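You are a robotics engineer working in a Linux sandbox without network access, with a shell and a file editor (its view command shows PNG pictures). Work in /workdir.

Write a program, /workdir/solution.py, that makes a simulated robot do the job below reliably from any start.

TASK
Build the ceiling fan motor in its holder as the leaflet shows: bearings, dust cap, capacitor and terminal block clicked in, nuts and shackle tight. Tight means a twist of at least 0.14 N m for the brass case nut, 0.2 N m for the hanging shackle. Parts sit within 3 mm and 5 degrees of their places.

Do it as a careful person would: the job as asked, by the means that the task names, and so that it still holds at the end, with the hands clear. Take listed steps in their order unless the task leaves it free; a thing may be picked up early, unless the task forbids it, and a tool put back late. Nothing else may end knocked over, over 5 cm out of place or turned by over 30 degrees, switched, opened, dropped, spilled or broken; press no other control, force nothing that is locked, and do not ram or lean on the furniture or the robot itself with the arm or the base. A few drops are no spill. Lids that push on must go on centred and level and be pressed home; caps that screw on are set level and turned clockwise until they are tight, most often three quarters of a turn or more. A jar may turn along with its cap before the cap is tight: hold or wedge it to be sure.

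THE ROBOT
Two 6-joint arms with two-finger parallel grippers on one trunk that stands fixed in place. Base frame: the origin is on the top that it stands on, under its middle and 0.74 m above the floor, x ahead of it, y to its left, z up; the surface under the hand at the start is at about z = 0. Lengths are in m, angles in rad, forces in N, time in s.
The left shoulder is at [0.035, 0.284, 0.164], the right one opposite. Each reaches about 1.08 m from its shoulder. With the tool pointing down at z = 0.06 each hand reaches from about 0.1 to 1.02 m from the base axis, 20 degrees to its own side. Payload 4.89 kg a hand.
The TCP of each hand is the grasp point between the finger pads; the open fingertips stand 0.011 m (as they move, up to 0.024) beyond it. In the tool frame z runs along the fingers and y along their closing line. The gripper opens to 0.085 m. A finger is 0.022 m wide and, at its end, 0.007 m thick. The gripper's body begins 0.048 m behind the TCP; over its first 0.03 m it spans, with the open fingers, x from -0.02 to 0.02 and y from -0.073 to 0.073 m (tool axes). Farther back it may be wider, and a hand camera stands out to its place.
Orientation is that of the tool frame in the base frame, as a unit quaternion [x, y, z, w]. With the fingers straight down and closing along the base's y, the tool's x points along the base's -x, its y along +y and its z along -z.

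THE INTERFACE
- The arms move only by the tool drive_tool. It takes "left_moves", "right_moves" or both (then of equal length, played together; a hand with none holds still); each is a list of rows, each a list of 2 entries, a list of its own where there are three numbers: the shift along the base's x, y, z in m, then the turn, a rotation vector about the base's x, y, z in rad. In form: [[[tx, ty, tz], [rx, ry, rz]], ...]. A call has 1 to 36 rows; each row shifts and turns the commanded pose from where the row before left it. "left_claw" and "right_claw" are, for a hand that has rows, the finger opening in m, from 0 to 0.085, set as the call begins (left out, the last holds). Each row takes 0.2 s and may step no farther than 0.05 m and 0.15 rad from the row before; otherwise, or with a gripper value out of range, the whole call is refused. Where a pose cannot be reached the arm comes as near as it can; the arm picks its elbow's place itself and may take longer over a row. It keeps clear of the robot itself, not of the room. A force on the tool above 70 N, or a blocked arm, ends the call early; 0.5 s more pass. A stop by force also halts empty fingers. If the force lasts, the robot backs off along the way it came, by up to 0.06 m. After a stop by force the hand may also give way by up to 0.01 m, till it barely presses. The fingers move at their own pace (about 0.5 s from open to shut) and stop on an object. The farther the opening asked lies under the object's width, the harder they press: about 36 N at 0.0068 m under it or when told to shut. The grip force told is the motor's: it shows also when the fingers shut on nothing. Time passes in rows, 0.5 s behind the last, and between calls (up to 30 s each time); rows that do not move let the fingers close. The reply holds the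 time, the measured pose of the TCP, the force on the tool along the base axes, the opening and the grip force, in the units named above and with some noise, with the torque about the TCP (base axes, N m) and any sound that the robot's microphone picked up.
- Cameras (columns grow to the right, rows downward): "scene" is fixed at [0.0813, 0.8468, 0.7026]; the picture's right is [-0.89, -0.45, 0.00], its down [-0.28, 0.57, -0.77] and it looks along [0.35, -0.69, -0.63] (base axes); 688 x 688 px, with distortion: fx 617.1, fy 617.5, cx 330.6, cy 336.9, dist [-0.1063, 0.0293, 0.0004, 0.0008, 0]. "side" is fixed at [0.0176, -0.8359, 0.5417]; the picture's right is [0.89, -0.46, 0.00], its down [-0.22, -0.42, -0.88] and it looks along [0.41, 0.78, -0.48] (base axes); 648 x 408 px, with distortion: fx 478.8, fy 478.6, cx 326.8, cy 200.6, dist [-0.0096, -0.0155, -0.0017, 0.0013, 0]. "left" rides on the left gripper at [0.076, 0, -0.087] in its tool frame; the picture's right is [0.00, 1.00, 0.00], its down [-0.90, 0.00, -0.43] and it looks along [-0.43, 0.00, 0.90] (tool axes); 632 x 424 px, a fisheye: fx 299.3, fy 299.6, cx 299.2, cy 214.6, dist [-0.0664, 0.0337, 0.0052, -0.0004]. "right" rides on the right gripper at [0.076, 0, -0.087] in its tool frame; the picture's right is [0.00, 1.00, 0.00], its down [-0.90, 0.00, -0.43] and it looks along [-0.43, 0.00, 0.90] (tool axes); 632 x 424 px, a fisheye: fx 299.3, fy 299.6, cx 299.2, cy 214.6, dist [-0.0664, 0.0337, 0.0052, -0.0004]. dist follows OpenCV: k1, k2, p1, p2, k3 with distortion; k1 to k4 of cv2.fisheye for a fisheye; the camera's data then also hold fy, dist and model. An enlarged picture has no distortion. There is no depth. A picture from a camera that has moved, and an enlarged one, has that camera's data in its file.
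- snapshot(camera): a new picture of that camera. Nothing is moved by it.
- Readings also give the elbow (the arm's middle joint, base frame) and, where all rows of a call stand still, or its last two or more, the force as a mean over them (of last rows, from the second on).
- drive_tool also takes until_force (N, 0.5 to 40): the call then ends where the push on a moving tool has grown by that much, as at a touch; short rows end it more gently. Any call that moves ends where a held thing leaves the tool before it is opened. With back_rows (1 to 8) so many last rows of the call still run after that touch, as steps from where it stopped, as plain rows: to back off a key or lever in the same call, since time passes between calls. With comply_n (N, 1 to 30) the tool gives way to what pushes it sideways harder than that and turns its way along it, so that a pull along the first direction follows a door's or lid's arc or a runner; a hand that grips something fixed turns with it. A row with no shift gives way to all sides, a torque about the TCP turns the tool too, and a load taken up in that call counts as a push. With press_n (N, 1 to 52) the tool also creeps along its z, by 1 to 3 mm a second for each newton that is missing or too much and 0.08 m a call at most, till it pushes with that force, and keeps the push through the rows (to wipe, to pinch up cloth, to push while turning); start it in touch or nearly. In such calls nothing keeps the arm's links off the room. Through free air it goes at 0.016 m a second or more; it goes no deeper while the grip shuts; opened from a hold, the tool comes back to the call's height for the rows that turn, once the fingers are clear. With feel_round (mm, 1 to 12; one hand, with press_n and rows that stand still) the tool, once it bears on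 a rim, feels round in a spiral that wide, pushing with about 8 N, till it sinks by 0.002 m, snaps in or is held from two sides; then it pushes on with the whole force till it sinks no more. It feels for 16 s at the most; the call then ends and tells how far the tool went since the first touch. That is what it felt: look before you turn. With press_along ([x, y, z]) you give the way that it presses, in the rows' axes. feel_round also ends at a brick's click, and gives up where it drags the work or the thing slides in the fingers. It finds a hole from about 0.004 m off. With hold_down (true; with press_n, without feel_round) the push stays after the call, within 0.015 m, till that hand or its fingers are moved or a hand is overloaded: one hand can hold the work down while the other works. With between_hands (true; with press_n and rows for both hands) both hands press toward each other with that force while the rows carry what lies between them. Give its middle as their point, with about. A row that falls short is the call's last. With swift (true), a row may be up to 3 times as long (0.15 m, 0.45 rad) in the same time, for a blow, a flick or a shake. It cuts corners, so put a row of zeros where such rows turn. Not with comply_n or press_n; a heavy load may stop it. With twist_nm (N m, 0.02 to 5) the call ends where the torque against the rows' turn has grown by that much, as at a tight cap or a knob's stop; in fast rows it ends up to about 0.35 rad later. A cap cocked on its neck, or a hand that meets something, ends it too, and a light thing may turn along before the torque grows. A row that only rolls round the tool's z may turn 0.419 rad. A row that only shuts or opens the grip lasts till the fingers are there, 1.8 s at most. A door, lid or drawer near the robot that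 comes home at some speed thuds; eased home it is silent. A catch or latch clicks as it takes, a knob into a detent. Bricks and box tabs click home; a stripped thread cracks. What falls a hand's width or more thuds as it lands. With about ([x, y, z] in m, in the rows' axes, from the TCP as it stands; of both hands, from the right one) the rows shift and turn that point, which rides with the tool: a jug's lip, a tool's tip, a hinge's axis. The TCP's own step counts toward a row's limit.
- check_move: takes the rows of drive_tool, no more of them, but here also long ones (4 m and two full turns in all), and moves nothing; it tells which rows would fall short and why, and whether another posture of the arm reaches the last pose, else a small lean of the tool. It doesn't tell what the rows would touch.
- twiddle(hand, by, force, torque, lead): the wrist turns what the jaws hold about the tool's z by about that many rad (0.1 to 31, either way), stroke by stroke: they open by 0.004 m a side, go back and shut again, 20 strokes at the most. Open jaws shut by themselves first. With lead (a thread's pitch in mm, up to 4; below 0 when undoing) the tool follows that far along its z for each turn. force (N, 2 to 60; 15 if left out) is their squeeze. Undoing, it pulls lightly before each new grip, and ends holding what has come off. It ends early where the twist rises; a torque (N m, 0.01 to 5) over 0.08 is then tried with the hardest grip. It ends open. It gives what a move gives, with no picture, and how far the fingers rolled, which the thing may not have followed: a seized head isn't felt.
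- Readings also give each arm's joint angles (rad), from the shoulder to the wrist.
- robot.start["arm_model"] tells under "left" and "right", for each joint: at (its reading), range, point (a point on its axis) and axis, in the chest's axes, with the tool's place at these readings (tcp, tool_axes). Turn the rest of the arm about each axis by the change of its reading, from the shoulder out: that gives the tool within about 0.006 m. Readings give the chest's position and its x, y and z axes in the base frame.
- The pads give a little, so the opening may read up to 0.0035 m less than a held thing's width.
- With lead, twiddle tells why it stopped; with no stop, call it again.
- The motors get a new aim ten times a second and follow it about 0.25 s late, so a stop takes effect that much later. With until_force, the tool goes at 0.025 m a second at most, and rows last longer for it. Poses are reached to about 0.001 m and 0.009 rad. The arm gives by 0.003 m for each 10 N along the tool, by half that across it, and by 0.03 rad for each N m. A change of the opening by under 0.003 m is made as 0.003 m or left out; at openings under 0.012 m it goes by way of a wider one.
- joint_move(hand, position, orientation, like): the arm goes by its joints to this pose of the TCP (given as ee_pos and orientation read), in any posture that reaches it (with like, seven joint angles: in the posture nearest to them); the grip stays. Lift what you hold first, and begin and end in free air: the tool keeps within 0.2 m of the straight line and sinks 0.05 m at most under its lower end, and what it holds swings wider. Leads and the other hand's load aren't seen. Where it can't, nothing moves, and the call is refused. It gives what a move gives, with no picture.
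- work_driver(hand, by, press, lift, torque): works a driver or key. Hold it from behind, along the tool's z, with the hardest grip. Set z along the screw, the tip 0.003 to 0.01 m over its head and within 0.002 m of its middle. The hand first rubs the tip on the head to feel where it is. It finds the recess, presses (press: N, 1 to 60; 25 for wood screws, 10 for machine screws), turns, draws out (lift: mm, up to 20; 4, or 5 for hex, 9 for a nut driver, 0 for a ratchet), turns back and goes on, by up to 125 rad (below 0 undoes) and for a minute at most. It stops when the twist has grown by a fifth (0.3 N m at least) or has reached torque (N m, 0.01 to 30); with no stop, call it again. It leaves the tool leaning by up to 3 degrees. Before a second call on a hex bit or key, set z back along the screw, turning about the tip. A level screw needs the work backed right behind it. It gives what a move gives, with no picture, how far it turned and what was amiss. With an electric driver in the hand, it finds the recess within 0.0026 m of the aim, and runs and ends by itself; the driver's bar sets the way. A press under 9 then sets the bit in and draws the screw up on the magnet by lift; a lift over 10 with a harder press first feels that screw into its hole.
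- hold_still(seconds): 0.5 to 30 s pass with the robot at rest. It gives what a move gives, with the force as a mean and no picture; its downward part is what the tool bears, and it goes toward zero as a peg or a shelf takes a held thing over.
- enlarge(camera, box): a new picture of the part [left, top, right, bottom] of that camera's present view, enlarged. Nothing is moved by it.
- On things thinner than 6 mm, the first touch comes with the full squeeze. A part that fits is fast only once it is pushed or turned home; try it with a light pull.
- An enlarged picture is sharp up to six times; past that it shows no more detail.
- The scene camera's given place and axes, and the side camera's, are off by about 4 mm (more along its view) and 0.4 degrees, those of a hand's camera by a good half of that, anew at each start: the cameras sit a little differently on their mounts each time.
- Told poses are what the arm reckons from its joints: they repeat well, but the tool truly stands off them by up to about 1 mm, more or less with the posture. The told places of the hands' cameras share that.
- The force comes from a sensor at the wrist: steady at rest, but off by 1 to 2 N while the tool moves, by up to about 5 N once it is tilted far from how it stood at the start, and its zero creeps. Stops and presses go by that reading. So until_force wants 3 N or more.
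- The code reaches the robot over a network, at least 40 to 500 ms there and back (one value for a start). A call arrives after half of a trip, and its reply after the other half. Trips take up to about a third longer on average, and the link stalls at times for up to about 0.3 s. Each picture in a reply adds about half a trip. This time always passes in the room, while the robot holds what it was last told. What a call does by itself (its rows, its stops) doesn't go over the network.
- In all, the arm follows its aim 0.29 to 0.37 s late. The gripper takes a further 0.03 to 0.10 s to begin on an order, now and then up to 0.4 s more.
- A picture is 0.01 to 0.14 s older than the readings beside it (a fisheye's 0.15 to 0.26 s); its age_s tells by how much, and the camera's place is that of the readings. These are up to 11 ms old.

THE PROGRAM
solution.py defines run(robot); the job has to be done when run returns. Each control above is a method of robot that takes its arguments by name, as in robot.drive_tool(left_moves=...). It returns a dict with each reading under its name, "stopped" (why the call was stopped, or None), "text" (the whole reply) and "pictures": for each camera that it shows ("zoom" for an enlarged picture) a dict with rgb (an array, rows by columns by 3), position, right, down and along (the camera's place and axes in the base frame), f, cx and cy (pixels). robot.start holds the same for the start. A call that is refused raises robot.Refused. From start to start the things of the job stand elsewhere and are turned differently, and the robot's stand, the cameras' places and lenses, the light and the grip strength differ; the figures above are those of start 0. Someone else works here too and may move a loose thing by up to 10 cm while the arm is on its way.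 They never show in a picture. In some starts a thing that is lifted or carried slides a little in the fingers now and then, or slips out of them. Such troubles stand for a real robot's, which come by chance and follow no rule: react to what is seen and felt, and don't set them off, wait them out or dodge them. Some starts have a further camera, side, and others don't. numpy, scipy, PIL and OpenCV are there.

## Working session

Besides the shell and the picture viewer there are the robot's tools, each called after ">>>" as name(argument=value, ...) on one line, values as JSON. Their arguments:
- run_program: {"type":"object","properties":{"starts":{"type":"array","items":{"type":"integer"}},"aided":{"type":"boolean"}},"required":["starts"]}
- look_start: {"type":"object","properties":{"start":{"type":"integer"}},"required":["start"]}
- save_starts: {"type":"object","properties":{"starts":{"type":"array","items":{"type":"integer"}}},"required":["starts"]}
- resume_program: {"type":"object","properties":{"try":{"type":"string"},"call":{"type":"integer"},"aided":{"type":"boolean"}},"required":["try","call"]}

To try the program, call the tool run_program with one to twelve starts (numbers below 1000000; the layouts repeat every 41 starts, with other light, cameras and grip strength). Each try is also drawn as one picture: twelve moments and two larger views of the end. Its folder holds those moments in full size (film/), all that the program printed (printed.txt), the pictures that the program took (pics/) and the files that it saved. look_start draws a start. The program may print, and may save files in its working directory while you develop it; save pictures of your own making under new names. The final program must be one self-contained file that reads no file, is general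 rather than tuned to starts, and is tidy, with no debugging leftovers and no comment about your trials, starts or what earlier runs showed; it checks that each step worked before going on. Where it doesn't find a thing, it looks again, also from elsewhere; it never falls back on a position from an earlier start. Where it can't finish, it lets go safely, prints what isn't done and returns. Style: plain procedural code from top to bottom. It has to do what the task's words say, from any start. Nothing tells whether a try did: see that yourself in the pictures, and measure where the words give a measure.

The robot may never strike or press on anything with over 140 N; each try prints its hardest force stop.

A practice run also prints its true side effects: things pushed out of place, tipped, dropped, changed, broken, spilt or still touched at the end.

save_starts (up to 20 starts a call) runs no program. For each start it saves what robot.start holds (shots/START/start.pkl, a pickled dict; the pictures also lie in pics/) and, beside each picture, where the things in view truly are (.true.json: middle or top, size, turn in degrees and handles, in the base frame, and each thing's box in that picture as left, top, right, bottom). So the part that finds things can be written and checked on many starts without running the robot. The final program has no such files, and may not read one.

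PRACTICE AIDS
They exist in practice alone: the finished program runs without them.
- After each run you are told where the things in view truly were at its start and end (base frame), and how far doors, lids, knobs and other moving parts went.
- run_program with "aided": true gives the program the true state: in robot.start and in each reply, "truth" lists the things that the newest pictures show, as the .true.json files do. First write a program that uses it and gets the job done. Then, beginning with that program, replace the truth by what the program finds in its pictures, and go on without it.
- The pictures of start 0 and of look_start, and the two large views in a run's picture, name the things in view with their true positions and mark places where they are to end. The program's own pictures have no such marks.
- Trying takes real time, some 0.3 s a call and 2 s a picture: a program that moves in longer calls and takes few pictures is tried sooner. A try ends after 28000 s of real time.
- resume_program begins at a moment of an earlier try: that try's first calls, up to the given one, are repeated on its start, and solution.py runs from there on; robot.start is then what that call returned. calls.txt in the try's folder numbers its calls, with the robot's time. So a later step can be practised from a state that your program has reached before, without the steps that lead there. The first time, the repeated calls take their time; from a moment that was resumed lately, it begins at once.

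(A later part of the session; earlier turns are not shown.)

```bash
cd /workdir && cat src/60_grip.py; cat build.sh; cat dev/go.py dev/hooks.py dev/drop.py
```

```text
# ---------------------------------------------------------------- choosing a grip

# Of each part, in mm: half its width at the grip, the stretch of its height that the pads may touch and how low they
# may reach as it is fitted. Then in degrees the least, the best and the greatest lean of the hand for fitting it.
GRIPS = {'red bearing': (16, 0, 10, 5, (-30, 10, 50)),
         'rotor ring': (6.2, 3, 17, 9, (-30, 0, 30)),
         'stator': (4.9, 116, 148, 100, (-50, 0, 50)),
         'spacer': (10.7, 0, 14, 3, (-60, 40, 60)),
         'cover': (22, 25, 36.5, 26.5, (30, 40, 60)),
         'washer': (8, 0, 2, -4.5, (-20, 0, 30)),
         'nut': (9.9, 16, 28, 14, (0, 0, 0)),
         'blue bearing': (17.5, 0, 11, 5, (20, 40, 60)),
         'dust cap': (25, 0, 11, 1.5, (20, 40, 60)),
         'carrier plate': (9.4, 11, 27.8, 11.5, (0, 30, 60)),
         'terminal block': (15, 0, 11.5, 6, (-40, 0, 40)),
         'capacitor': (12.6, 18, 38, 18, (-50, 0, 50)),
         'sleeve': (9.4, 8, 27, 8, (0, 30, 60)),
         'canopy': (14.8, 56, 68, 57.5, (0, 30, 50)),
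         'shackle': (16.2, 32, 53, 28, (0, 0, 0))}
FINGER_ROOM = 0.004
STEEPEST = np.radians(62)


def stations(kind, T):
    """Where the part can be gripped: a frame whose y is the closing line, the width, and the length along z to touch."""
    half, low, high = np.array(GRIPS[kind][:3]) * MM
    middle, found = (low + high) / 2 * UP, []
    for yaw in range(0, 360, 90 if kind in ('terminal block', 'shackle') else 15):
        R = rot(np.radians(yaw) * UP)
        width = {'terminal block': 0.0154, 'shackle': 0.0266}.get(kind, 2 * half) if yaw % 180 else 2 * half
        for out in (0.0537, -0.0537) if kind == 'rotor ring' else (0,):
            found.append((frame(middle + out * R[:, 1], R), width, high - low))
    if abs(T[2, 2]) < 0.5 and kind in ('nut', 'spacer', 'sleeve', 'capacitor', 'shackle'):
        length, up = W['shapes'][kind]['height'], unit(T[2, :3] * [1, 1, 0])
        found += [(frame(length / 2 * UP, np.c_[cross(way, up), way, up]), length, 0.01) for way in (UP, -UP)]
    return found


def seat_pads(S, width, length, lean, floors, aside):
    """The tool's pose on the part that gives the pads the best touch at a station, and the length of that touch.

    floors: planes (normal, height) in the part's frame that the pads stay above. aside: where on the pads it lies."""
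    R, tip = S[:3, :3] @ downward(0, lean), finger_reach(width)
    x, z = (grid.ravel() * MM for grid in np.meshgrid([aside / MM] if aside else np.arange(-12, 12.1), np.arange(-15, 40, 0.5)))
    corners = box_corners(hand_boxes(width + 2 * FINGER_ROOM, width)[:2]).reshape(-1, 3)
    along = np.linspace(-0.5, 0.5, 25) * length
    across, depth = x[:, None] + along * np.sin(lean), tip - z[:, None] + along * np.cos(lean)
    touching = (abs(across) < 0.0095) * (depth > 0.0025) * (depth < 0.0355)
    for normal, height in floors:
        n = normal @ R
        touching *= ((corners @ n).min() - x * n[0] - z * n[2] + normal @ S[:3, 3] > height - 1e-5)[:, None]
    firm = length * np.mean(touching * np.minimum(1, 0.3 + depth / 0.008), 1)
    i = np.argmax((firm - 0.2 * abs(x) + 0.02 * z + 1) * (firm > 0))
    return frame(S[:3, 3] - R @ (x[i], 0, z[i]), R), length * touching[i].mean()


def corner_grips(washer):
    """Grips on a washer that lies flat on something: the pads' lower corners come down on that and pinch it at its widest."""
    T, grips = frame(middle_of(washer) - 0.001 * UP), []
    for yaw, lean in product(np.radians(range(0, 360, 15)), (55, 45, 30, 10)):
        R, corner = downward(yaw, np.radians(lean)), (lean - 15) / 30 * MM * level(yaw) + DEV.get('ahead', 0) * level(yaw) + 0.0015 * UP
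        grips.append(dict(cost=6 - lean / 10, T=T, G=frame(corner - R @ (-0.011, 0, finger_reach(0.016)), R), width=0.016,
                          lean=lean, corner=True))
    return grips


def grips_on(thing, fitting, thorough):
    """Grips on the part as it lies, each with a cost. With fitting, only those with which it can be fitted.

    With thorough, also those that take it with the pads' edges or high up."""
    kind, grips = thing['kind'], []
    floor, (least, best, most) = GRIPS[kind][3] * MM, GRIPS[kind][4]
    ground = max(0.001, cloud_of(thing)[:, 2].min() + (floor if kind == 'washer' else 0.0015))
    rises, asides = ((0, 0.005, 0.0115), (0, -0.005, 0.005, -0.008, 0.008)) if thorough else ((0, 0.005), (0,))
    if kind == 'washer':
        rises, asides = (0,), (-0.004,)
        grips += corner_grips(thing) if not fitting and abs(thing['T'][2, 2]) > 0.97 else []
    flipped = turned(thing['T'], thing['T'][:3, 0] * np.pi, middle_of(thing))
    for T in (thing['T'], flipped) if kind in REVERSIBLE else (thing['T'],):
        seats = {}
        for S, width, length in stations(kind, T):
            slope, lengthwise = abs(T[2, :3] @ S[:3, 1]), S[2, 2] < 0.9
            for lean in range(least, most + 1, 10) if fitting else range(-170, 181, 10):
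                steep = np.pi - tilt_of(T[:3, :3] @ S[:3, :3] @ downward(0, np.radians(lean)))
                if steep > STEEPEST or slope > 0.6 or (fitting and (lengthwise or (kind == 'shackle' and width > 0.03))):
                    continue
                for rise, aside in product(rises, asides):
                    floors = [(T[2, :3], ground + rise - T[2, 3])]
                    floors += [(UP, floor if fitting else 0.0015)] * (abs(lean) < 62 and not lengthwise)
                    key = (lean, rise, aside, width, *np.round(T[2, :3] @ S[:3, :3], 2))
                    if key not in seats:
                        G, touch = seat_pads(S, width, length, np.radians(lean), floors, aside)
                        seats[key] = inverse(S) @ G, touch
                    G, touch = seats[key]
                    if touch > min(0.002, 0.4 * length) and not (grips and np.allclose(grips[-1]['G'], S @ G)):
                        cost = 0.3 * steep ** 2 + 2 * slope + 20 * rise + 30 * abs(aside) + 0.004 / (touch + 0.002)
                        grips.append(dict(cost=cost + 0.01 * abs(lean - best) * fitting, T=T, S=S, G=S @ G, width=width, lean=lean))
    return grips


def boxes_for(grip):
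    return hand_boxes(grip['width'] + 2 * FINGER_ROOM, grip['width'])


def hover_height(thing, T, width):
    """How far the hand has to rise from its grip for the fingertips to be well above the part."""
    tips = moved(T, box_corners(hand_boxes(width)[:2]))[..., 2].min()
    return max(cloud_of(thing)[:, 2].max() - tips + 0.012, 0.03)


def crowding(room):
    """The cost of having so little room."""
    return np.inf if room < 0.0007 else 0.0015 / room


def hand_cost(T, boxes, around):
    """The cost, for its lack of room, of the hand's coming straight down to this pose."""
    cost = 0
    for z in (0, 0.012, 0.03):
        if cost < np.inf:
            cost = max(cost, crowding(room_at(shifted(T, z * UP), boxes, around, most=0.01)))
    return cost


def arm_cost(hand, T, boxes, around, rise):
    """The cost, for its lack of room, of the arm's taking this pose and rising from it."""
    room = 0.012
    for z in (0, rise, rise / 2):
        q = joints_for(hand, shifted(T, z * UP))
        room = min(room, arm_room(hand, shifted(T, z * UP), boxes, around) or 0)
        if room < 0.002:
            return np.inf
        room = min(room, 0.05 * min(*(q - JOINT_LOW), *(JOINT_HIGH - q)))
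    return np.inf if room < 0.002 else 0.004 / room - 0.004 / 0.012


def best_goal(hand, grip, goals, around):
    """Of the (cost, pose) goals for the part the one that suits this grip best: (cost, pose of the tool)."""
    boxes, options, best = boxes_for(grip), [], (np.inf, None)
    for cost, goal in goals:
        T = goal @ grip['G']
        q = joints_for(hand, T)
        if q is not None:
            options.append((cost + 0.1 * abs(q[5]) + 0.1 * abs(q[4] - np.pi / 2), T))
    for cost, T in sorted(options, key=lambda option: option[0]):
        if cost + crowding(0.008) < best[0]:
            cost += hand_cost(T, boxes, around)
            cost += arm_cost(hand, T, boxes, around, 0.09) if cost < best[0] else 0
            if cost < best[0]:
                best = (cost, T)
    return best


def misses_like(T):
    """How often a grip with about this pose of the tool has gone wrong."""
    return sum(norm((T - M)[:3, 3]) < 0.02 and T[:3, 2] @ M[:3, 2] > 0.9 and abs(T[:3, 1] @ M[:3, 1]) > 0.85 for M in W['misses'])


def plan_grip(thing, goals_for, fitting, thorough=False):
    """The best hand and grip to take the part from where it lies to one of its goals; None if there is none."""
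    arounds = {(hand, park): scene(hand, [thing], park) for hand in HANDS for park in range(len(PARKS))}
    own, costs = np.float32(thinned(form_of(thing)['cloud'], 1500).T), hand_costs(middle_of(thing))
    options = [(grip['cost'] + missed + costs[hand] + 0.3 * (W['parked'][OTHER[hand]] != park), hand, park, grip)
               for grip in grips_on(thing, fitting, thorough) for missed in [misses_like(grip['T'] @ grip['G'])]
               for hand, park in arounds]
    ends, best = {}, dict(cost=np.inf)
    for cost, hand, park, grip in sorted(options, key=lambda option: option[0]):
        G, T, boxes, around = grip['G'], grip['T'] @ grip['G'], boxes_for(grip), arounds[hand, park]
        key = (hand, park, *np.round(np.r_[inverse(G)[:3, 3] * 10, G[2, :3], G[0, :3] * (thing['kind'] in KEYED)], 3))
        if cost + grip.get('crowding', 0.15) + ends.get(key, (0.3,))[0] >= best['cost']:
            continue
        if 'crowding' not in grip:
            nearly_shut = hand_boxes(grip['width'] + 2 * FINGER_ROOM, grip['width'] + 0.003)
            grip['crowding'] = hand_cost(T, boxes, around) if hand_gap(G, nearly_shut, own, 0.002) > 0.0005 else np.inf
        cost += grip['crowding']
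        cost += arm_cost(hand, T, boxes, around, hover_height(thing, T, grip['width'])) if cost < best['cost'] else 0
        if cost < best['cost']:
            if key not in ends:
                ends[key] = best_goal(hand, grip, goals_for(hand, grip, around), around)
            if cost + ends[key][0] < best['cost']:
                best = dict(grip, hand=hand, park=park, goal=ends[key][1] @ inverse(G), cost=cost + ends[key][0])
    return best if 'hand' in best else None


def free_spots(thing):
    """For each hand the places on the bench with the most room for setting the part down."""
    tree, spots = cKDTree(scene('right', [thing])['points'][:2].T), {}
    grid = np.array([(x, y, 0) for x in np.arange(0.2, 0.63, 0.015) for y in np.arange(-0.5, 0.45, 0.015)])
    grid = grid[[within_reach('part', spot + (0.06, 0, 0)) and within_reach('part', spot - (0, 0.05, 0))
                 and spot[0] < W['wall'] - 0.09 and all(norm(spot - bad) > 0.06 for bad in W['awkward']) for spot in grid]]
    room, edge = tree.query(grid[:, :2])[0] - form_of(thing)['size'], W['case']['T'][1, 3] + BENCH_SIDES[0]
    for hand in HANDS:
        reach = norm((grid * MIRROR[hand] - SHOULDER)[:, :2])
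        cost = (0.015 / np.clip(room, 1e-4, 0.06) + 5 * np.maximum(0, abs(reach - 0.48) - 0.12) + 0.5 * norm(grid - middle_of(thing))
                + 3 * np.maximum(0, (grid * MIRROR[hand])[:, 1] - 0.1) + 6 * np.maximum(0, edge + 0.16 - grid[:, 1]))
        spots[hand] = []
        for i in np.argsort(cost):
            if len(spots[hand]) < 3 and room[i] > 0.012 and all(norm(grid[i] - spot) > 0.06 for _, spot in spots[hand]):
                spots[hand].append((cost[i], grid[i]))
    return spots


def plan_perch(washer):
    """A plan to set a washer back on the tray's rail, where the pads can reach below it."""
    goals = [(0, frame(spot, rot(np.radians(yaw) * UP))) for spot in W['perches'] for yaw in range(0, 360, 15)
             if all(norm(middle_of(other) - spot) > 0.02 for other in known('washer'))]
    return plan_grip(washer, lambda *_: goals, False)


def plan_move(thing):
    """A plan to set the part down at a free place: upright, or else on its side so that it can be stood up next."""
    kind, spots, boxes = thing['kind'], free_spots(thing), hand_boxes(0.04)
    places = {}
    for hand in HANDS:
        around = scene(hand, [thing], 0)
        places[hand] = [(cost, spot, R) for cost, spot in spots[hand] for R in rest_axes(UPRIGHT, 360, 30)]
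        for cost, spot, R in list(places[hand]) if len(KINDS[kind][3]) > 1 else ():
            T = frame(spot + R @ (0.025, 0, 0.025), R @ downward(0, -0.6))
            if hand_cost(T, boxes, around) + arm_cost(hand, T, boxes, around, 0.05) < 0.4 and norm(spot - middle_of(thing)) > 0.02:
                places[hand] += [(cost + 3, spot, R @ rot(ON_SIDE) @ rot(turn * UP)) for turn in (0, np.pi)]

    def goals_for(hand, grip, around):
        S = grip['S'][:3, :3]
        roll = rot(-heading(S[:, 0] if S[2, 2] > 0.9 else S[:, 2]) * UP)
        return [(cost, resting(kind, R @ roll, spot)) for cost, spot, R in places[hand]
                if (R @ roll @ grip['G'][:3, :3])[2, 2] < -np.cos(STEEPEST) and abs(R[2] @ roll @ S[:, 1]) < 0.1]

    return plan_grip(thing, goals_for, False) or plan_grip(thing, goals_for, False, True)
#!/bin/bash
# build.sh            -> final solution.py ; build.sh dev/x.py -> dev build with hooks and that file appended
cd /workdir
if [ -z "$1" ]; then cat src/*.py > solution.py; else cat src/*.py dev/hooks.py "$@" > solution.py; fi
python3 -m py_compile solution.py && wc -l solution.py
KINDNAME = {'bright rotor ring': 'rotor ring', 'rewound stator': 'stator', 'brass spacer': 'spacer', 'small copper-brown cover': 'cover', 'case washer': 'washer', 'blue carrier plate': 'carrier plate', 'black rubber sleeve': 'sleeve', 'copper-brown canopy': 'canopy', 'red-sealed bearing': 'red bearing', 'brass case nut': 'nut', 'blue-sealed bearing': 'blue bearing', 'steel dust cap': 'dust cap', 'white can capacitor': 'capacitor', 'terminal block': 'terminal block', 'hanging shackle': 'shackle'}
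def true_off(thing):
    c = [np.array(t.get('middle', t.get('centre'))) - middle_of(thing) for t in DEV['last'].get('truth', DEV.get('truths', [])) if KINDNAME.get(t['name']) == thing['kind']]
    return 'true-est ' + str(mm(min(c, key=norm))) if c else ''
_call2 = call
def call(name, **a):
    r = _call2(name, **a)
    if r.get('truth'): DEV['truths'] = r['truth']
    return r
_inspect, _measure = inspect, measure
def inspect(thing):
    k, m = thing['kind'], middle_of(thing); ok = _inspect(thing)
    log('inspect', k, '->', thing['kind'] if ok else 'NOT THERE', f"p{DEV['n'] - 1:03d}", round(thing['score'], 2), mm(middle_of(thing)), 'moved', round(1000 * norm(middle_of(thing) - m), 1), 'tilt', deg(tilt_of(thing['T'])), true_off(thing))
    return ok
def measure(thing, pics, rises=(0,)):
    s = _measure(thing, pics, rises)
    if true_off(thing): log('   ', true_off(thing))
    return s
def guarded(step):
    def f(*a):
        try: return step(*a)
        except (Trouble, Lost): raise
        except Exception:
            log('BUG', traceback.format_exc()); raise Trouble('bug')
    return f
def run(robot):
    try:
        if robot.start['clock'] > 5: restore(robot)
        else:
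            begin(robot); persist(3, guarded(survey))
            log('things', [(t['kind'], round(t.get('score', 0), 2), mm(middle_of(t))) for t in W['things']])
            log('survey lacks', [k for i, k in enumerate(PARTS) if sum(t['kind'] == k for t in W['things']) <= PARTS[:i].count(k)])
            checkpoint('survey')
        DEV['lenient'] = LENIENT
        for kind in unfitted():
            if kind == DEV.get('upto'): break
            try:
                try: persist(3, guarded(fit_part), kind)
                except Lost:
                    persist(2, guarded(survey_again)); log('things', [(t['kind'], round(t.get('score', 0), 2), mm(middle_of(t))) for t in W['things'] if t.get('loose')])
                    persist(2, guarded(fit_part), kind)
                checkpoint(kind.split()[0])
            except (Lost, Trouble) as e:
                log('GAVE UP', kind, e)
                if kind in ('stator', 'cover', 'carrier plate', 'canopy'): break
        log('unfitted', unfitted())
        persist(2, withdraw); log('END')
    except Exception:
        log('FATAL', traceback.format_exc())
LENIENT = True


# ======== dev hooks
import glob, pickle, time, os, sys, traceback, json
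DEV = dict(n=0, calls=0, t0=time.time(), pics=[])
def log(*a):
    with open('log.txt', 'a') as f: print(f"[{DEV['calls']} {W['reading'].get('clock',0):.0f}s]", *a, file=f)
def mm(v): return (np.asarray(v) * 1000).round(1).tolist()
def deg(v): return np.degrees(v).round(1).tolist()
_call, _photo = call, photo
def call(name, **a):
    DEV['calls'] += 1
    r = _call(name, **a)
    DEV['last'] = r
    if r.get('stopped') and 'as much as was asked' not in r['stopped'] or name in ('twiddle',) or any(k in a for k in ('press_n',)) or 'thud' in r['text'] or 'sound' in r['text'] or 'heard' in r['text']:
        h = 'left' if 'left_moves' in a or a.get('hand') == 'left' else 'right'
        log('  ', name, {k: v for k, v in a.items() if 'moves' not in k}, '->', [l[:170] for l in r['text'].split('\n') if not l.startswith(('left_', 'right_', 'chest', 'clock', 'left joints', 'right joints'))],
            mm(r[h + '_ee_pos']), 'F', r[h + '_ft_force'], 'M', r[h + '_torque'], 'w', r[h + '_width'])
    if 'truth' in r:
        for t in r['truth']: DEV.setdefault('truth', {})[t['name']] = t
    return r
def photo(hand, point, size):
    aim = W['aim'][hand]; pic = _photo(hand, point, size); open('track.txt', 'a').write(f"{DEV['n'] + 1} {hand} {mm(tool(hand)[:3, 3] - aim[:3, 3])} {mm(rotvec(tool(hand)[:3, :3] @ aim[:3, :3].T))}\n"); DEV['n'] += 1; pic['name'] = n = f"p{DEV['n']:03d}"
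    cv2.imwrite(n + '.jpg', pic['rgb'][:, :, ::-1], [cv2.IMWRITE_JPEG_QUALITY, 97])
    pickle.dump(dict({k: v for k, v in pic.items() if k not in ('rgb', 'layers')}, tool=tool(hand), width=opening(hand), bench=dict(W['bench']), call=DEV['calls']), open(n + '.pkl', 'wb'))
    return pic
def checkpoint(name):
    if DEV.get('nocheck'): return
    pickle.dump(dict(W={k: v for k, v in W.items() if k not in ('robot', 'shapes', 'reading', 'layers')}, calls=DEV['calls'], n=DEV['n'], clock=W['reading']['clock'], ee=W['reading']['right_ee_pos']), open(f"state_{DEV['calls']:04d}_{name}.pkl", 'wb'))
    log('== checkpoint', name, f"real {time.time()-DEV['t0']:.0f}s cpu {time.process_time():.0f}s")
def restore(robot, f=None):
    if f is None:
        for f in sorted(glob.glob('/workdir/runs/*_start' + os.getcwd().split('_start')[-1] + '/state_*.pkl'))[::-1]:
            s = pickle.load(open(f, 'rb'))
            if abs(s.get('clock', -9) - robot.start['clock']) < 2.5 and norm(np.array(s['ee']) - robot.start['right_ee_pos']) < 0.002: break
        else: raise SystemExit('no checkpoint at clock %s' % robot.start['clock'])
    s = pickle.load(open(f, 'rb')); W.clear(); W.update(s['W'], robot=robot, reading=robot.start, shapes=build_shapes()); DEV.update(calls=s['calls'], n=s['n'])
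    W['layers'] = {}; W.setdefault('awkward', []); W.setdefault('perches', []); W.setdefault('taken', 0); W['pictured'] = {}; W.setdefault('heard', False); W.setdefault('misread', {'right': [np.array([-.0008, .0006, -.0002])], 'left': [np.array([.0007, .0001, .0002])]})
_roll = roll
def roll(hand, T, start, end, step, claw, **options):
    stopped = _roll(hand, T, start, end, step, claw, **options)
    if 'twist_nm' in options and DEV.get('truths') and DEV.get('nutlog'):
        DEV['rolled'] = DEV.get('rolled', 0) + (end - start)
        if options['twist_nm'] > 0.2 or stopped or twist_on(hand) > 0.05:
            DEV['calls'] += 1
            r = W['robot'].snapshot(camera=hand)
            nuts = [t for t in r.get('truth', []) if 'nut' in t['name'] and norm(np.array(t['centre'][:2]) - T[:2, 3]) < 0.01]
            if nuts: log('nutyaw', nuts[0]['yaw'], nuts[0]['centre'][2], round(twist_on(hand), 2), round(np.degrees(heading(tool(hand)[:3, 0])), 1), bool(stopped))
    return stopped
DEV['nutlog'] = False
_drive = drive
def drive(hand, poses, claw=None, wait=0, **options):
    thing = W['held'].get(hand)
    if thing and thing['kind'] in DEV.get('drop', {}) and len(poses) > 5 and not options and not thing['slipped']:
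        key = (thing['kind'], len(fitted(thing['kind'])))
        if key not in DEV.setdefault('dropped', set()) and key[1] in DEV['drop'][thing['kind']]:
            DEV['dropped'].add(key); k = DEV['rng'].integers(1, len(poses))
            _drive(hand, poses[:k]); before = opening(hand)
            _drive(hand, poses[k:k + 1], claw=before + 0.004); _drive(hand, [], claw=0.0135 if key[0] == 'washer' else 0, wait=3)
            log('DROPPED', key, 'at', k, 'of', len(poses), mm(tool(hand)[:3, 3]), 'case', mm(W['case']['T'][:2, 3]))
            thing['slipped'] = True
            return 'a held thing left the tool'
    return _drive(hand, poses, claw, wait, **options)
_corner_grips = corner_grips
def corner_grips(washer):
    DEV['ahead'] = DEV['rng'].choice([-0.0004, 0, 0, 0.0005, 0.001]); return _corner_grips(washer)
```

```bash
cd /workdir && cat src/40_move.py
```

```text
# ---------------------------------------------------------------- keeping clear of things

NEUTRAL = np.array([0.25, -0.05, 1.62, 1.57, 1.571, 0.25])
PARKS = [np.array([q1, -0.2, 1.7, 1.5, 1.571, 0.]) for q1 in (-0.5, -1.5, 0.)]
TRUNK = np.array([(0, 0, z, 0.052) for z in np.arange(0, 0.2, 0.03)] + [(-0.02, 0, z, 0.04) for z in np.arange(0.2, 0.7, 0.05)])
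CORNERS = np.array([(i, j, k) for i in (0, 1) for j in (0, 1) for k in (0, 1)])


def box_corners(boxes):
    return boxes[:, CORNERS, [0, 1, 2]]


def surroundings():
    """Points on the leaflet and over the neighbour's things."""
    slope = [(LEAFLET_FOOT + s * (LEAFLET_TOP[0] - LEAFLET_FOOT), s * LEAFLET_TOP[1]) for s in np.linspace(0, 1, 32)]
    points = [(x, y, z) for x, z in slope for y in np.linspace(-LEAFLET_HALF, LEAFLET_HALF, 44)]
    points += [(x, y, z) for x0, z in slope[::2] for x in np.arange(x0, WALL, 0.02) for y in (-LEAFLET_HALF, LEAFLET_HALF)]
    points += [(x, BENCH_SIDES[1] + y, z) for x in np.arange(-0.12, WALL, 0.015)
               for y, z in ((0.02, 0.015), (0.035, 0.03), (0.055, 0.04), (0.08, 0.05), (0.11, 0.06), (0.15, 0.06))]
    return np.array(points) + W['case']['T'][:3, 3]


def arm_balls(hand, q):
    T, balls = arm_at(hand, q)
    fist = [(0, 0, -0.13, 0.06), (0.075, 0, -0.1, 0.04), (0, 0.035, -0.06, 0.05), (0, -0.035, -0.06, 0.05), (0, 0, -0.01, 0.06)]
    return np.vstack([balls, np.c_[moved(T, np.array(fist)[:, :3]), np.array(fist)[:, 3]]])


def scene(hand, without=(), park=None):
    """What the hand has to keep clear of, with the other arm where it is or at a parking place."""
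    other = OTHER[hand]
    clouds = [cloud_of(thing) for thing in W['things'] if not any(thing is gone for gone in (*without, *W['held'].values()))]
    points = np.vstack(clouds + [W['surroundings']])
    return dict(points=np.ascontiguousarray(points.T, np.float32), tree=cKDTree(points, balanced_tree=False),
                balls=np.vstack([arm_balls(other, joints_of(other) if park is None else PARKS[park]), TRUNK]))


def hand_gap(T, boxes, points, most):
    """The room, up to most, between the hand and the points (3 rows). All but the pads need 2 mm more."""
    back = inverse(T).astype(np.float32)
    local = back[:3, :3] @ points + back[:3, 3:]
    x, y, z = local
    near = (abs(y) < boxes[:, 1, 1].max() + most) & (z < 0.025 + most) & (z > -0.16 - most)
    near &= (abs(x) < 0.021 + most) | ((z < most - 0.079) & (abs(x - 0.0215) < 0.08 + most))
    gaps = box_gaps(boxes, local[:, near].T).min(1, initial=most + 0.002)
    return min(gaps[:2].min(), gaps[2:].min() - 0.002)


def arm_room(hand, T, boxes, around, q=None):
    """The room that the arm has to spare at this pose against itself, the other arm and the wall; None if it has none."""
    q = joints_for(hand, T) if q is None else q
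    if q is None:
        return None
    balls = arm_at(hand, q)[1]
    others = around['balls']
    fist = (box_gaps(boxes, moved(inverse(T), others[:, :3])) - others[:, 3]).min()
    reach = max((balls[:, 0] + balls[:, 3]).max(), moved(T, box_corners(boxes))[..., 0].max())
    room = min(own_gap(T, balls, boxes) - 0.022, min(fist, ball_gap(balls[4:], others)) - 0.025, W['wall'] - reach - 0.01,
               (balls[20:, 2] - balls[20:, 3]).min() - 0.015,
               (around['tree'].query(balls[20:, :3], distance_upper_bound=0.1)[0] - balls[20:, 3]).min() - 0.01)
    return room if room >= 0 else None


def room_at(T, boxes, around, load=None, most=0.025):
    """The room, up to most, between the things and the hand with its load (points in the tool's frame)."""
    heights = moved(T, box_corners(boxes))[..., 2].min(1)
    room = min(hand_gap(T, boxes, around['points'], most), heights[2:].min() + 0.003, heights[:2].min() + 0.01)
    if load is not None:
        points = moved(T, load)
        room = min(room, around['tree'].query(points, distance_upper_bound=most)[0].min(), points[:, 2].min())
    return room


# ---------------------------------------------------------------- moving

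def call(name, **arguments):
    try:
        reply = getattr(W['robot'], name)(**arguments)
    except W['robot'].Refused as refusal:
        raise Trouble(f'{name} was refused: {refusal}')
    if 'left_ee_pos' in reply:
        W['reading'], W['pictured'] = reply, {}
        W['heard'] = W['heard'] or 'snap' in reply['text'] or 'click' in reply['text']
    return reply


def tool(hand):
    """The tool's pose: from its camera's place if a picture has just been taken, which is the steadier, else as read."""
    reading = W['reading']
    read = frame(reading[hand + '_ee_pos'] + np.mean(W['misread'][hand], 0),
                 Rotation.from_quat(reading[hand + '_orientation']).as_matrix())
    return shifted(W['pictured'].get(hand, read), W['offset'][hand])


def joints_of(hand):
    q = np.array(W['reading'][hand + '_joint angles'])
    return np.delete(q, 2)


def opening(hand):
    return W['reading'][hand + '_width']


def grip_force(hand):
    return W['reading'][hand + '_grasp_force']


def force_on(hand):
    return np.array(W['reading'][hand + '_ft_force'])


def apart(A, B):
    """The distance and the angle between two poses."""
    return norm(B[:3, 3] - A[:3, 3]), norm(rotvec(B[:3, :3] @ A[:3, :3].T))


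def straight(A, B, step=0.03):
    turn = rotvec(B[:3, :3] @ A[:3, :3].T)
    count = int(max(norm(B[:3, 3] - A[:3, 3]) / step, norm(turn) / min(0.12, 12 * step))) + 1
    return [shifted(turned(A, s * turn), s * (B[:3, 3] - A[:3, 3])) for s in np.arange(1, count + 1) / count]


def rows_for(poses):
    return [[(B[:3, 3] - A[:3, 3]).tolist(), rotvec(B[:3, :3] @ A[:3, :3].T).tolist()] for A, B in zip(poses, poses[1:])]


def drive(hand, poses, claw=None, wait=0, **options):
    """Drives the tool through the poses and then waits some rows. Tells why it stopped short, if it did."""
    rows = rows_for([W['aim'][hand]] + list(poses)) + [STILL] * wait
    if claw is not None:
        options[hand + '_claw'] = float(np.clip(claw, 0, 0.085))
    for first in range(0, len(rows), 36):
        stopped = call('drive_tool', **{hand + '_moves': rows[first:first + 36]}, **options)['stopped']
        if stopped:
            break
    if len(poses):
        W['aim'][hand] = poses[-1]
    off, askew = apart(W['aim'][hand], tool(hand))
    if stopped and 'left the tool' in stopped and hand in W['held']:
        W['held'][hand]['slipped'] = True
    if stopped or 'press_n' in options or (off > 0.004 or askew > 0.04):
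        W['aim'][hand] = tool(hand)
    return stopped


def glide(hand, T, step=0.02, **options):
    """Drives the tool straight to the pose. Empty fingers that spring back after a press do not stop it."""
    stopped = drive(hand, straight(W['aim'][hand], T, step), **options)
    if stopped and 'left the tool' in stopped and hand not in W['held']:
        stopped = drive(hand, straight(W['aim'][hand], T, step), **options)
    return stopped


def settle(hand, T, step=0.01):
    """Corrects the tool's pose in free air if it is read clearly off."""
    if apart(tool(hand), T)[0] > 0.0008:
        W['aim'][hand] = tool(hand)
        glide(hand, T, step, wait=1)


def by_joints(hand, stops):
    """Poses through the stops with all joints turning evenly; None if out of reach."""
    poses = []
    for A, B in zip(stops, stops[1:]):
        a, b = joints_for(hand, A), joints_for(hand, B)
        if a is None or b is None:
            return None
        count = int(max(np.abs(b - a).max() / 0.1, *(np.array(apart(A, B)) / (0.03, 0.1)))) + 1
        corners = [A] + [arm_at(hand, a + (b - a) * s)[0] for s in np.arange(1, count) / count] + [B]
        poses += [T for C, D in zip(corners, corners[1:]) for T in straight(C, D, 0.042)]
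    return poses


def load_of(hand):
    thing = W['held'].get(hand)
    return thing and moved(thing['grip'], thinned(form_of(thing)['cloud'], 200))


def wander(hand, A, B, free):
    """Poses from A to B, found by growing trees of postures from both ends till they meet; None if they do not."""
    def extend(tree, goal):
        way = tree[np.argmin(norm(np.array([way[-1] for way in tree]) - goal))]
        for q in np.linspace(way[-1], goal, int(np.abs(goal - way[-1]).max() / 0.04) + 2)[1:]:
            if not free(arm_at(hand, q)[0]):
                break
            way = way + [q]
            tree.append(way)
        return way

    ends, random = [joints_for(hand, T) for T in (A, B)], np.random.default_rng(0)
    trees = [[[q]] for q in ends]
    for turn in range(1000):
        near = random.choice([NEUTRAL, trees[turn % 2][random.integers(len(trees[turn % 2]))][-1]])
        way = extend(trees[turn % 2], near + random.normal(0, random.choice([0.15, 0.5]), 6))
        back = extend(trees[1 - turn % 2], way[-1])
        if np.allclose(way[-1], back[-1]):
            postures = (way + back[-2::-1])[::-1 if turn % 2 else 1]
            return by_joints(hand, [A] + [arm_at(hand, q)[0] for q in postures[1:-1]] + [B])
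    return None


def ease_off(hand, A, boxes, around, load):
    """A short way from the present pose A to one where the arm has room again; empty if there is none."""
    q, least = joints_of(hand), min(0.01, room_at(A, boxes, around, load) - 0.001)
    for share, height, goal in product((0.02, 0.05, 0.1, 0.2, 0.3, 0.4), (0, 0.05), (NEUTRAL, *PARKS)):
        above, T = shifted(A, height * UP), shifted(arm_at(hand, q + share * (goal - q))[0], height * UP)
        poses = straight(A, above, 0.01) + straight(above, T, 0.01)
        if arm_room(hand, T, boxes, around) and all(room_at(P, boxes, around, load) >= least for P in poses):
            return poses
    return []


def route(hand, A, B, boxes, around, load=None):
    """A clear way from the present pose A to B, over the top of things where need be, or None."""
    def clear(poses, least):
        fine = [T for C, D in zip(poses, poses[1:]) for T in straight(C, D, 0.022)]
        return all(arm_room(hand, T, boxes, around) is not None and room_at(T, boxes, around, load) >= least
                   for T in fine[-2::-1])

    def free(T):
        ways = np.array([norm((T - end)[:3, 3]) for end in (A, B)])
        return (T[2, 2] < -0.3 and (arm_room(hand, T, boxes, around) or 0) > min(0.006, *(0.04 * ways))
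                and room_at(T, boxes, around, load) >= min(0.02, *(ends + 0.2 * ways)))

    def raised(T, z):
        return shifted(T, max(0., z - T[2, 3]) * UP)

    if joints_for(hand, B) is None:
        return None
    if arm_room(hand, A, boxes, around) is None:
        first = ease_off(hand, A, boxes, around, load)
        rest = first and route(hand, first[-1], B, boxes, around, load)
        return first + rest if rest else None
    ends = [room_at(T, boxes, around, load) - 0.002 for T in (A, B)]
    roll = joints_of(hand)[5]
    middles = [arm_at(hand, np.r_[q1, NEUTRAL[1:5], turn])[0] for turn in (roll, 0) for q1 in (NEUTRAL[0], -0.3, 0.8)]
    for middle in [None] + middles:
        for height in (0, 0.1, 0.16, 0.22, 0.28, 0.34):
            stops = [raised(A, height)] + [middle] * (middle is not None) + [raised(B, height)]
            across = by_joints(hand, stops)
            if across is None:
                continue
            least = min(0.018, *ends) if apart(A, B)[0] < 0.12 and height == 0 else 0.018
            if clear(stops[:1] + across, least) and clear([A, stops[0]], min(0.01, ends[0])) and clear([B, stops[-1]], min(0.01, ends[1])):
                return straight(A, stops[0]) * int(height > A[2, 3]) + across + straight(stops[-1], B) * int(height > B[2, 3])
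    return wander(hand, A, B, free) if arm_room(hand, B, boxes, around) is not None else None


def travel(hand, T, claw=None, wait=1):
    """Takes the hand, with what it holds, through free air to the pose. It sets its fingers as soon as there is room to."""
    start, around, load = W['aim'][hand], scene(hand), load_of(hand)
    widths = [opening(hand)] + [claw] * (claw is not None)
    swept, final = hand_boxes(max(widths), min(widths)), hand_boxes(widths[-1])
    poses = route(hand, start, T, final if room_at(start, swept, around) > 0.003 else swept, around, load)
    if poses is None or room_at(T, final, around, load) < -0.001:
        raise Trouble(f'no clear way for the {hand} hand')
    W['parked'][hand], stopped = None, None
    if np.ptp(widths) > 0.005:
        poses = [start] + poses
        first = next((i for i, P in enumerate(poses) if room_at(P, swept, around) > 0.003), 0)
        stopped = first and drive(hand, poses[1:first + 1])
        poses = poses[first:first + 1] * 2 + poses[first:]
    stopped = stopped or drive(hand, poses, claw, wait)
    if stopped or apart(tool(hand), T)[0] > 0.004:
        raise Trouble(f'the {hand} hand stopped on its way: {stopped}')


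def first_free(hand, poses):
    """Takes the open hand to the first of the poses that it can get to. Tells whether there was one."""
    boxes, around = hand_boxes(0.085), scene(hand)
    for T in poses:
        if (arm_room(hand, T, boxes, around) or 0) > 0.005 and room_at(T, boxes, around) > 0.02 and route(hand, W['aim'][hand], T, boxes, around):
            travel(hand, T, claw=0.085)
            return True
    return False


def make_way(hand, park):
    """Parks the other arm, so that this one can work."""
    other = OTHER[hand]
    if W['parked'][other] != park:
        if W['parked'][hand] is None and not W['held'].get(hand):
            travel(hand, arm_at(hand, PARKS[0])[0], wait=0)
            W['parked'][hand] = 0
        travel(other, arm_at(other, PARKS[park])[0], wait=0)
        W['parked'][other] = park


# ---------------------------------------------------------------- the hands' cameras

def camera_frame(picture):
    return frame(picture['position'], Rotation.from_matrix(np.c_[picture['right'], picture['down'], picture['along']]).as_matrix())


def note_camera(hand, picture):
    """Learns from a picture's data where the tool stands, and how far off its readings are."""
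    W['pictured'][hand] = camera_frame(picture) @ inverse(frame(CAMERA_AT, CAMERA_AXES))
    W['misread'][hand].append(W['pictured'][hand][:3, 3] - W['reading'][hand + '_ee_pos'])
    aim, T = W['aim'].get(hand, tool(hand)), tool(hand)
    W['aim'][hand] = shifted(turned(aim, 0.4 * rotvec(T[:3, :3] @ aim[:3, :3].T)), 0.4 * (T - aim)[:3, 3])


def place_camera(pic):
    """Sets where the picture was taken from, with the camera's mount as it is known now."""
    T = shifted(pic['told'] @ W['mount'][pic['hand']], W['offset'][pic['hand']])
    pic.update(eye=T[:3, 3], axes=T[:3, :3].T)


def hand_faces(hand):
    boxes = hand_boxes(opening(hand))[:9]
    faces = [brick(*(box.T.ravel() / MM), 'any')[0] for box in boxes]
    quads = [np.stack([g, np.roll(g, -1, 1), np.roll(g, (-1, -1), (0, 1)), np.roll(g, -1, 0)], 2)[:3] for g in faces]
    return moved(tool(hand), np.reshape(quads, (-1, 4, 3)))


def photo(hand, point, size):
    """An enlarged picture of what lies within size of the point."""
    lens = W['lens'][hand]
    v = moved(inverse(tool(hand) @ frame(CAMERA_AT, CAMERA_AXES) @ W['mount'][hand]), np.asarray(point))
    angle = np.arctan2(norm(v[:2]), v[2])
    uv = unit(v[:2]) * lens['f'] * angle * np.polyval([*lens['dist'][::-1], 1], angle ** 2) + (lens['cx'], lens['cy'])
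    half = int(np.clip(lens['f'] * np.arctan2(size, norm(v)), 50, 170))
    u, v = np.clip(uv.round(), half, np.array(lens['rgb'].shape[1::-1]) - half).astype(int).tolist()
    picture = call('enlarge', camera=hand, box=[u - half, v - half, u + half, v + half])['pictures']['zoom']
    note_camera(hand, picture)
    W['taken'] += 1
    pic = dict(rgb=np.ascontiguousarray(picture['rgb']), told=camera_frame(picture), f=float(picture['f']), hand=hand,
               centre=np.array([picture['cx'], picture['cy']], float), screens=[hand_faces(hand)], number=W['taken'])
    place_camera(pic)
    return pic


def view_pose(R, point, distance, slant):
    """The pose with axes R from which the camera sees the point at that angle from the fingers' direction."""
    return frame(point - R @ (CAMERA_AT + distance * np.array([-np.sin(slant), 0, np.cos(slant)])), R)


def measure_mount(hand, pics):
    """Finds how the camera sits on its mount, from pictures of the case."""
    form, case = W['shapes']['case'], W['case']['T']
    prior = np.diag(np.array([8 * MM, 8 * MM, 0.2 * MM, 0.001, 0.001, 0.02] + [3 * MM] * 3 + [0.006] * 3) ** -2.)
    drift = np.zeros(12)
    for reach in (None, None, 1.5, 1., 0.7, 0.5, 0.35, 0.25, 0.25):
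        rows, middle = [], moved(case, form['middle'])
        for pic in pics:
            if reach is None:
                shift = search(form, [case], [pic], 0.015)[0][1][:3, 3] - case[:3, 3]
                way = unit(np.cross(middle - pic['eye'], pic['axes'][:2]))
                points, offset, weight = np.array([middle] * 2), way @ shift, np.full(2, 0.02)
            else:
                points, way, offset, weight = edge_offsets(form, case, pic, reach * MM)
            rows.append(np.c_[way, np.cross(points - middle, way), -way @ pic['axes'].T,
                              -np.cross(points - pic['eye'], way) @ pic['axes'].T, offset, weight])
        rows = np.vstack(rows)
        step = robust_step(rows[:, :12], rows[:, 12], rows[:, 13], (reach or 8) * MM, prior, drift)
        drift += step
        case = shifted(turned(case, step[3:6], middle), step[:3])
        W['mount'][hand] = W['mount'][hand] @ frame(step[6:9], rot(step[9:]))
        for pic in pics:
            place_camera(pic)
    return case
```

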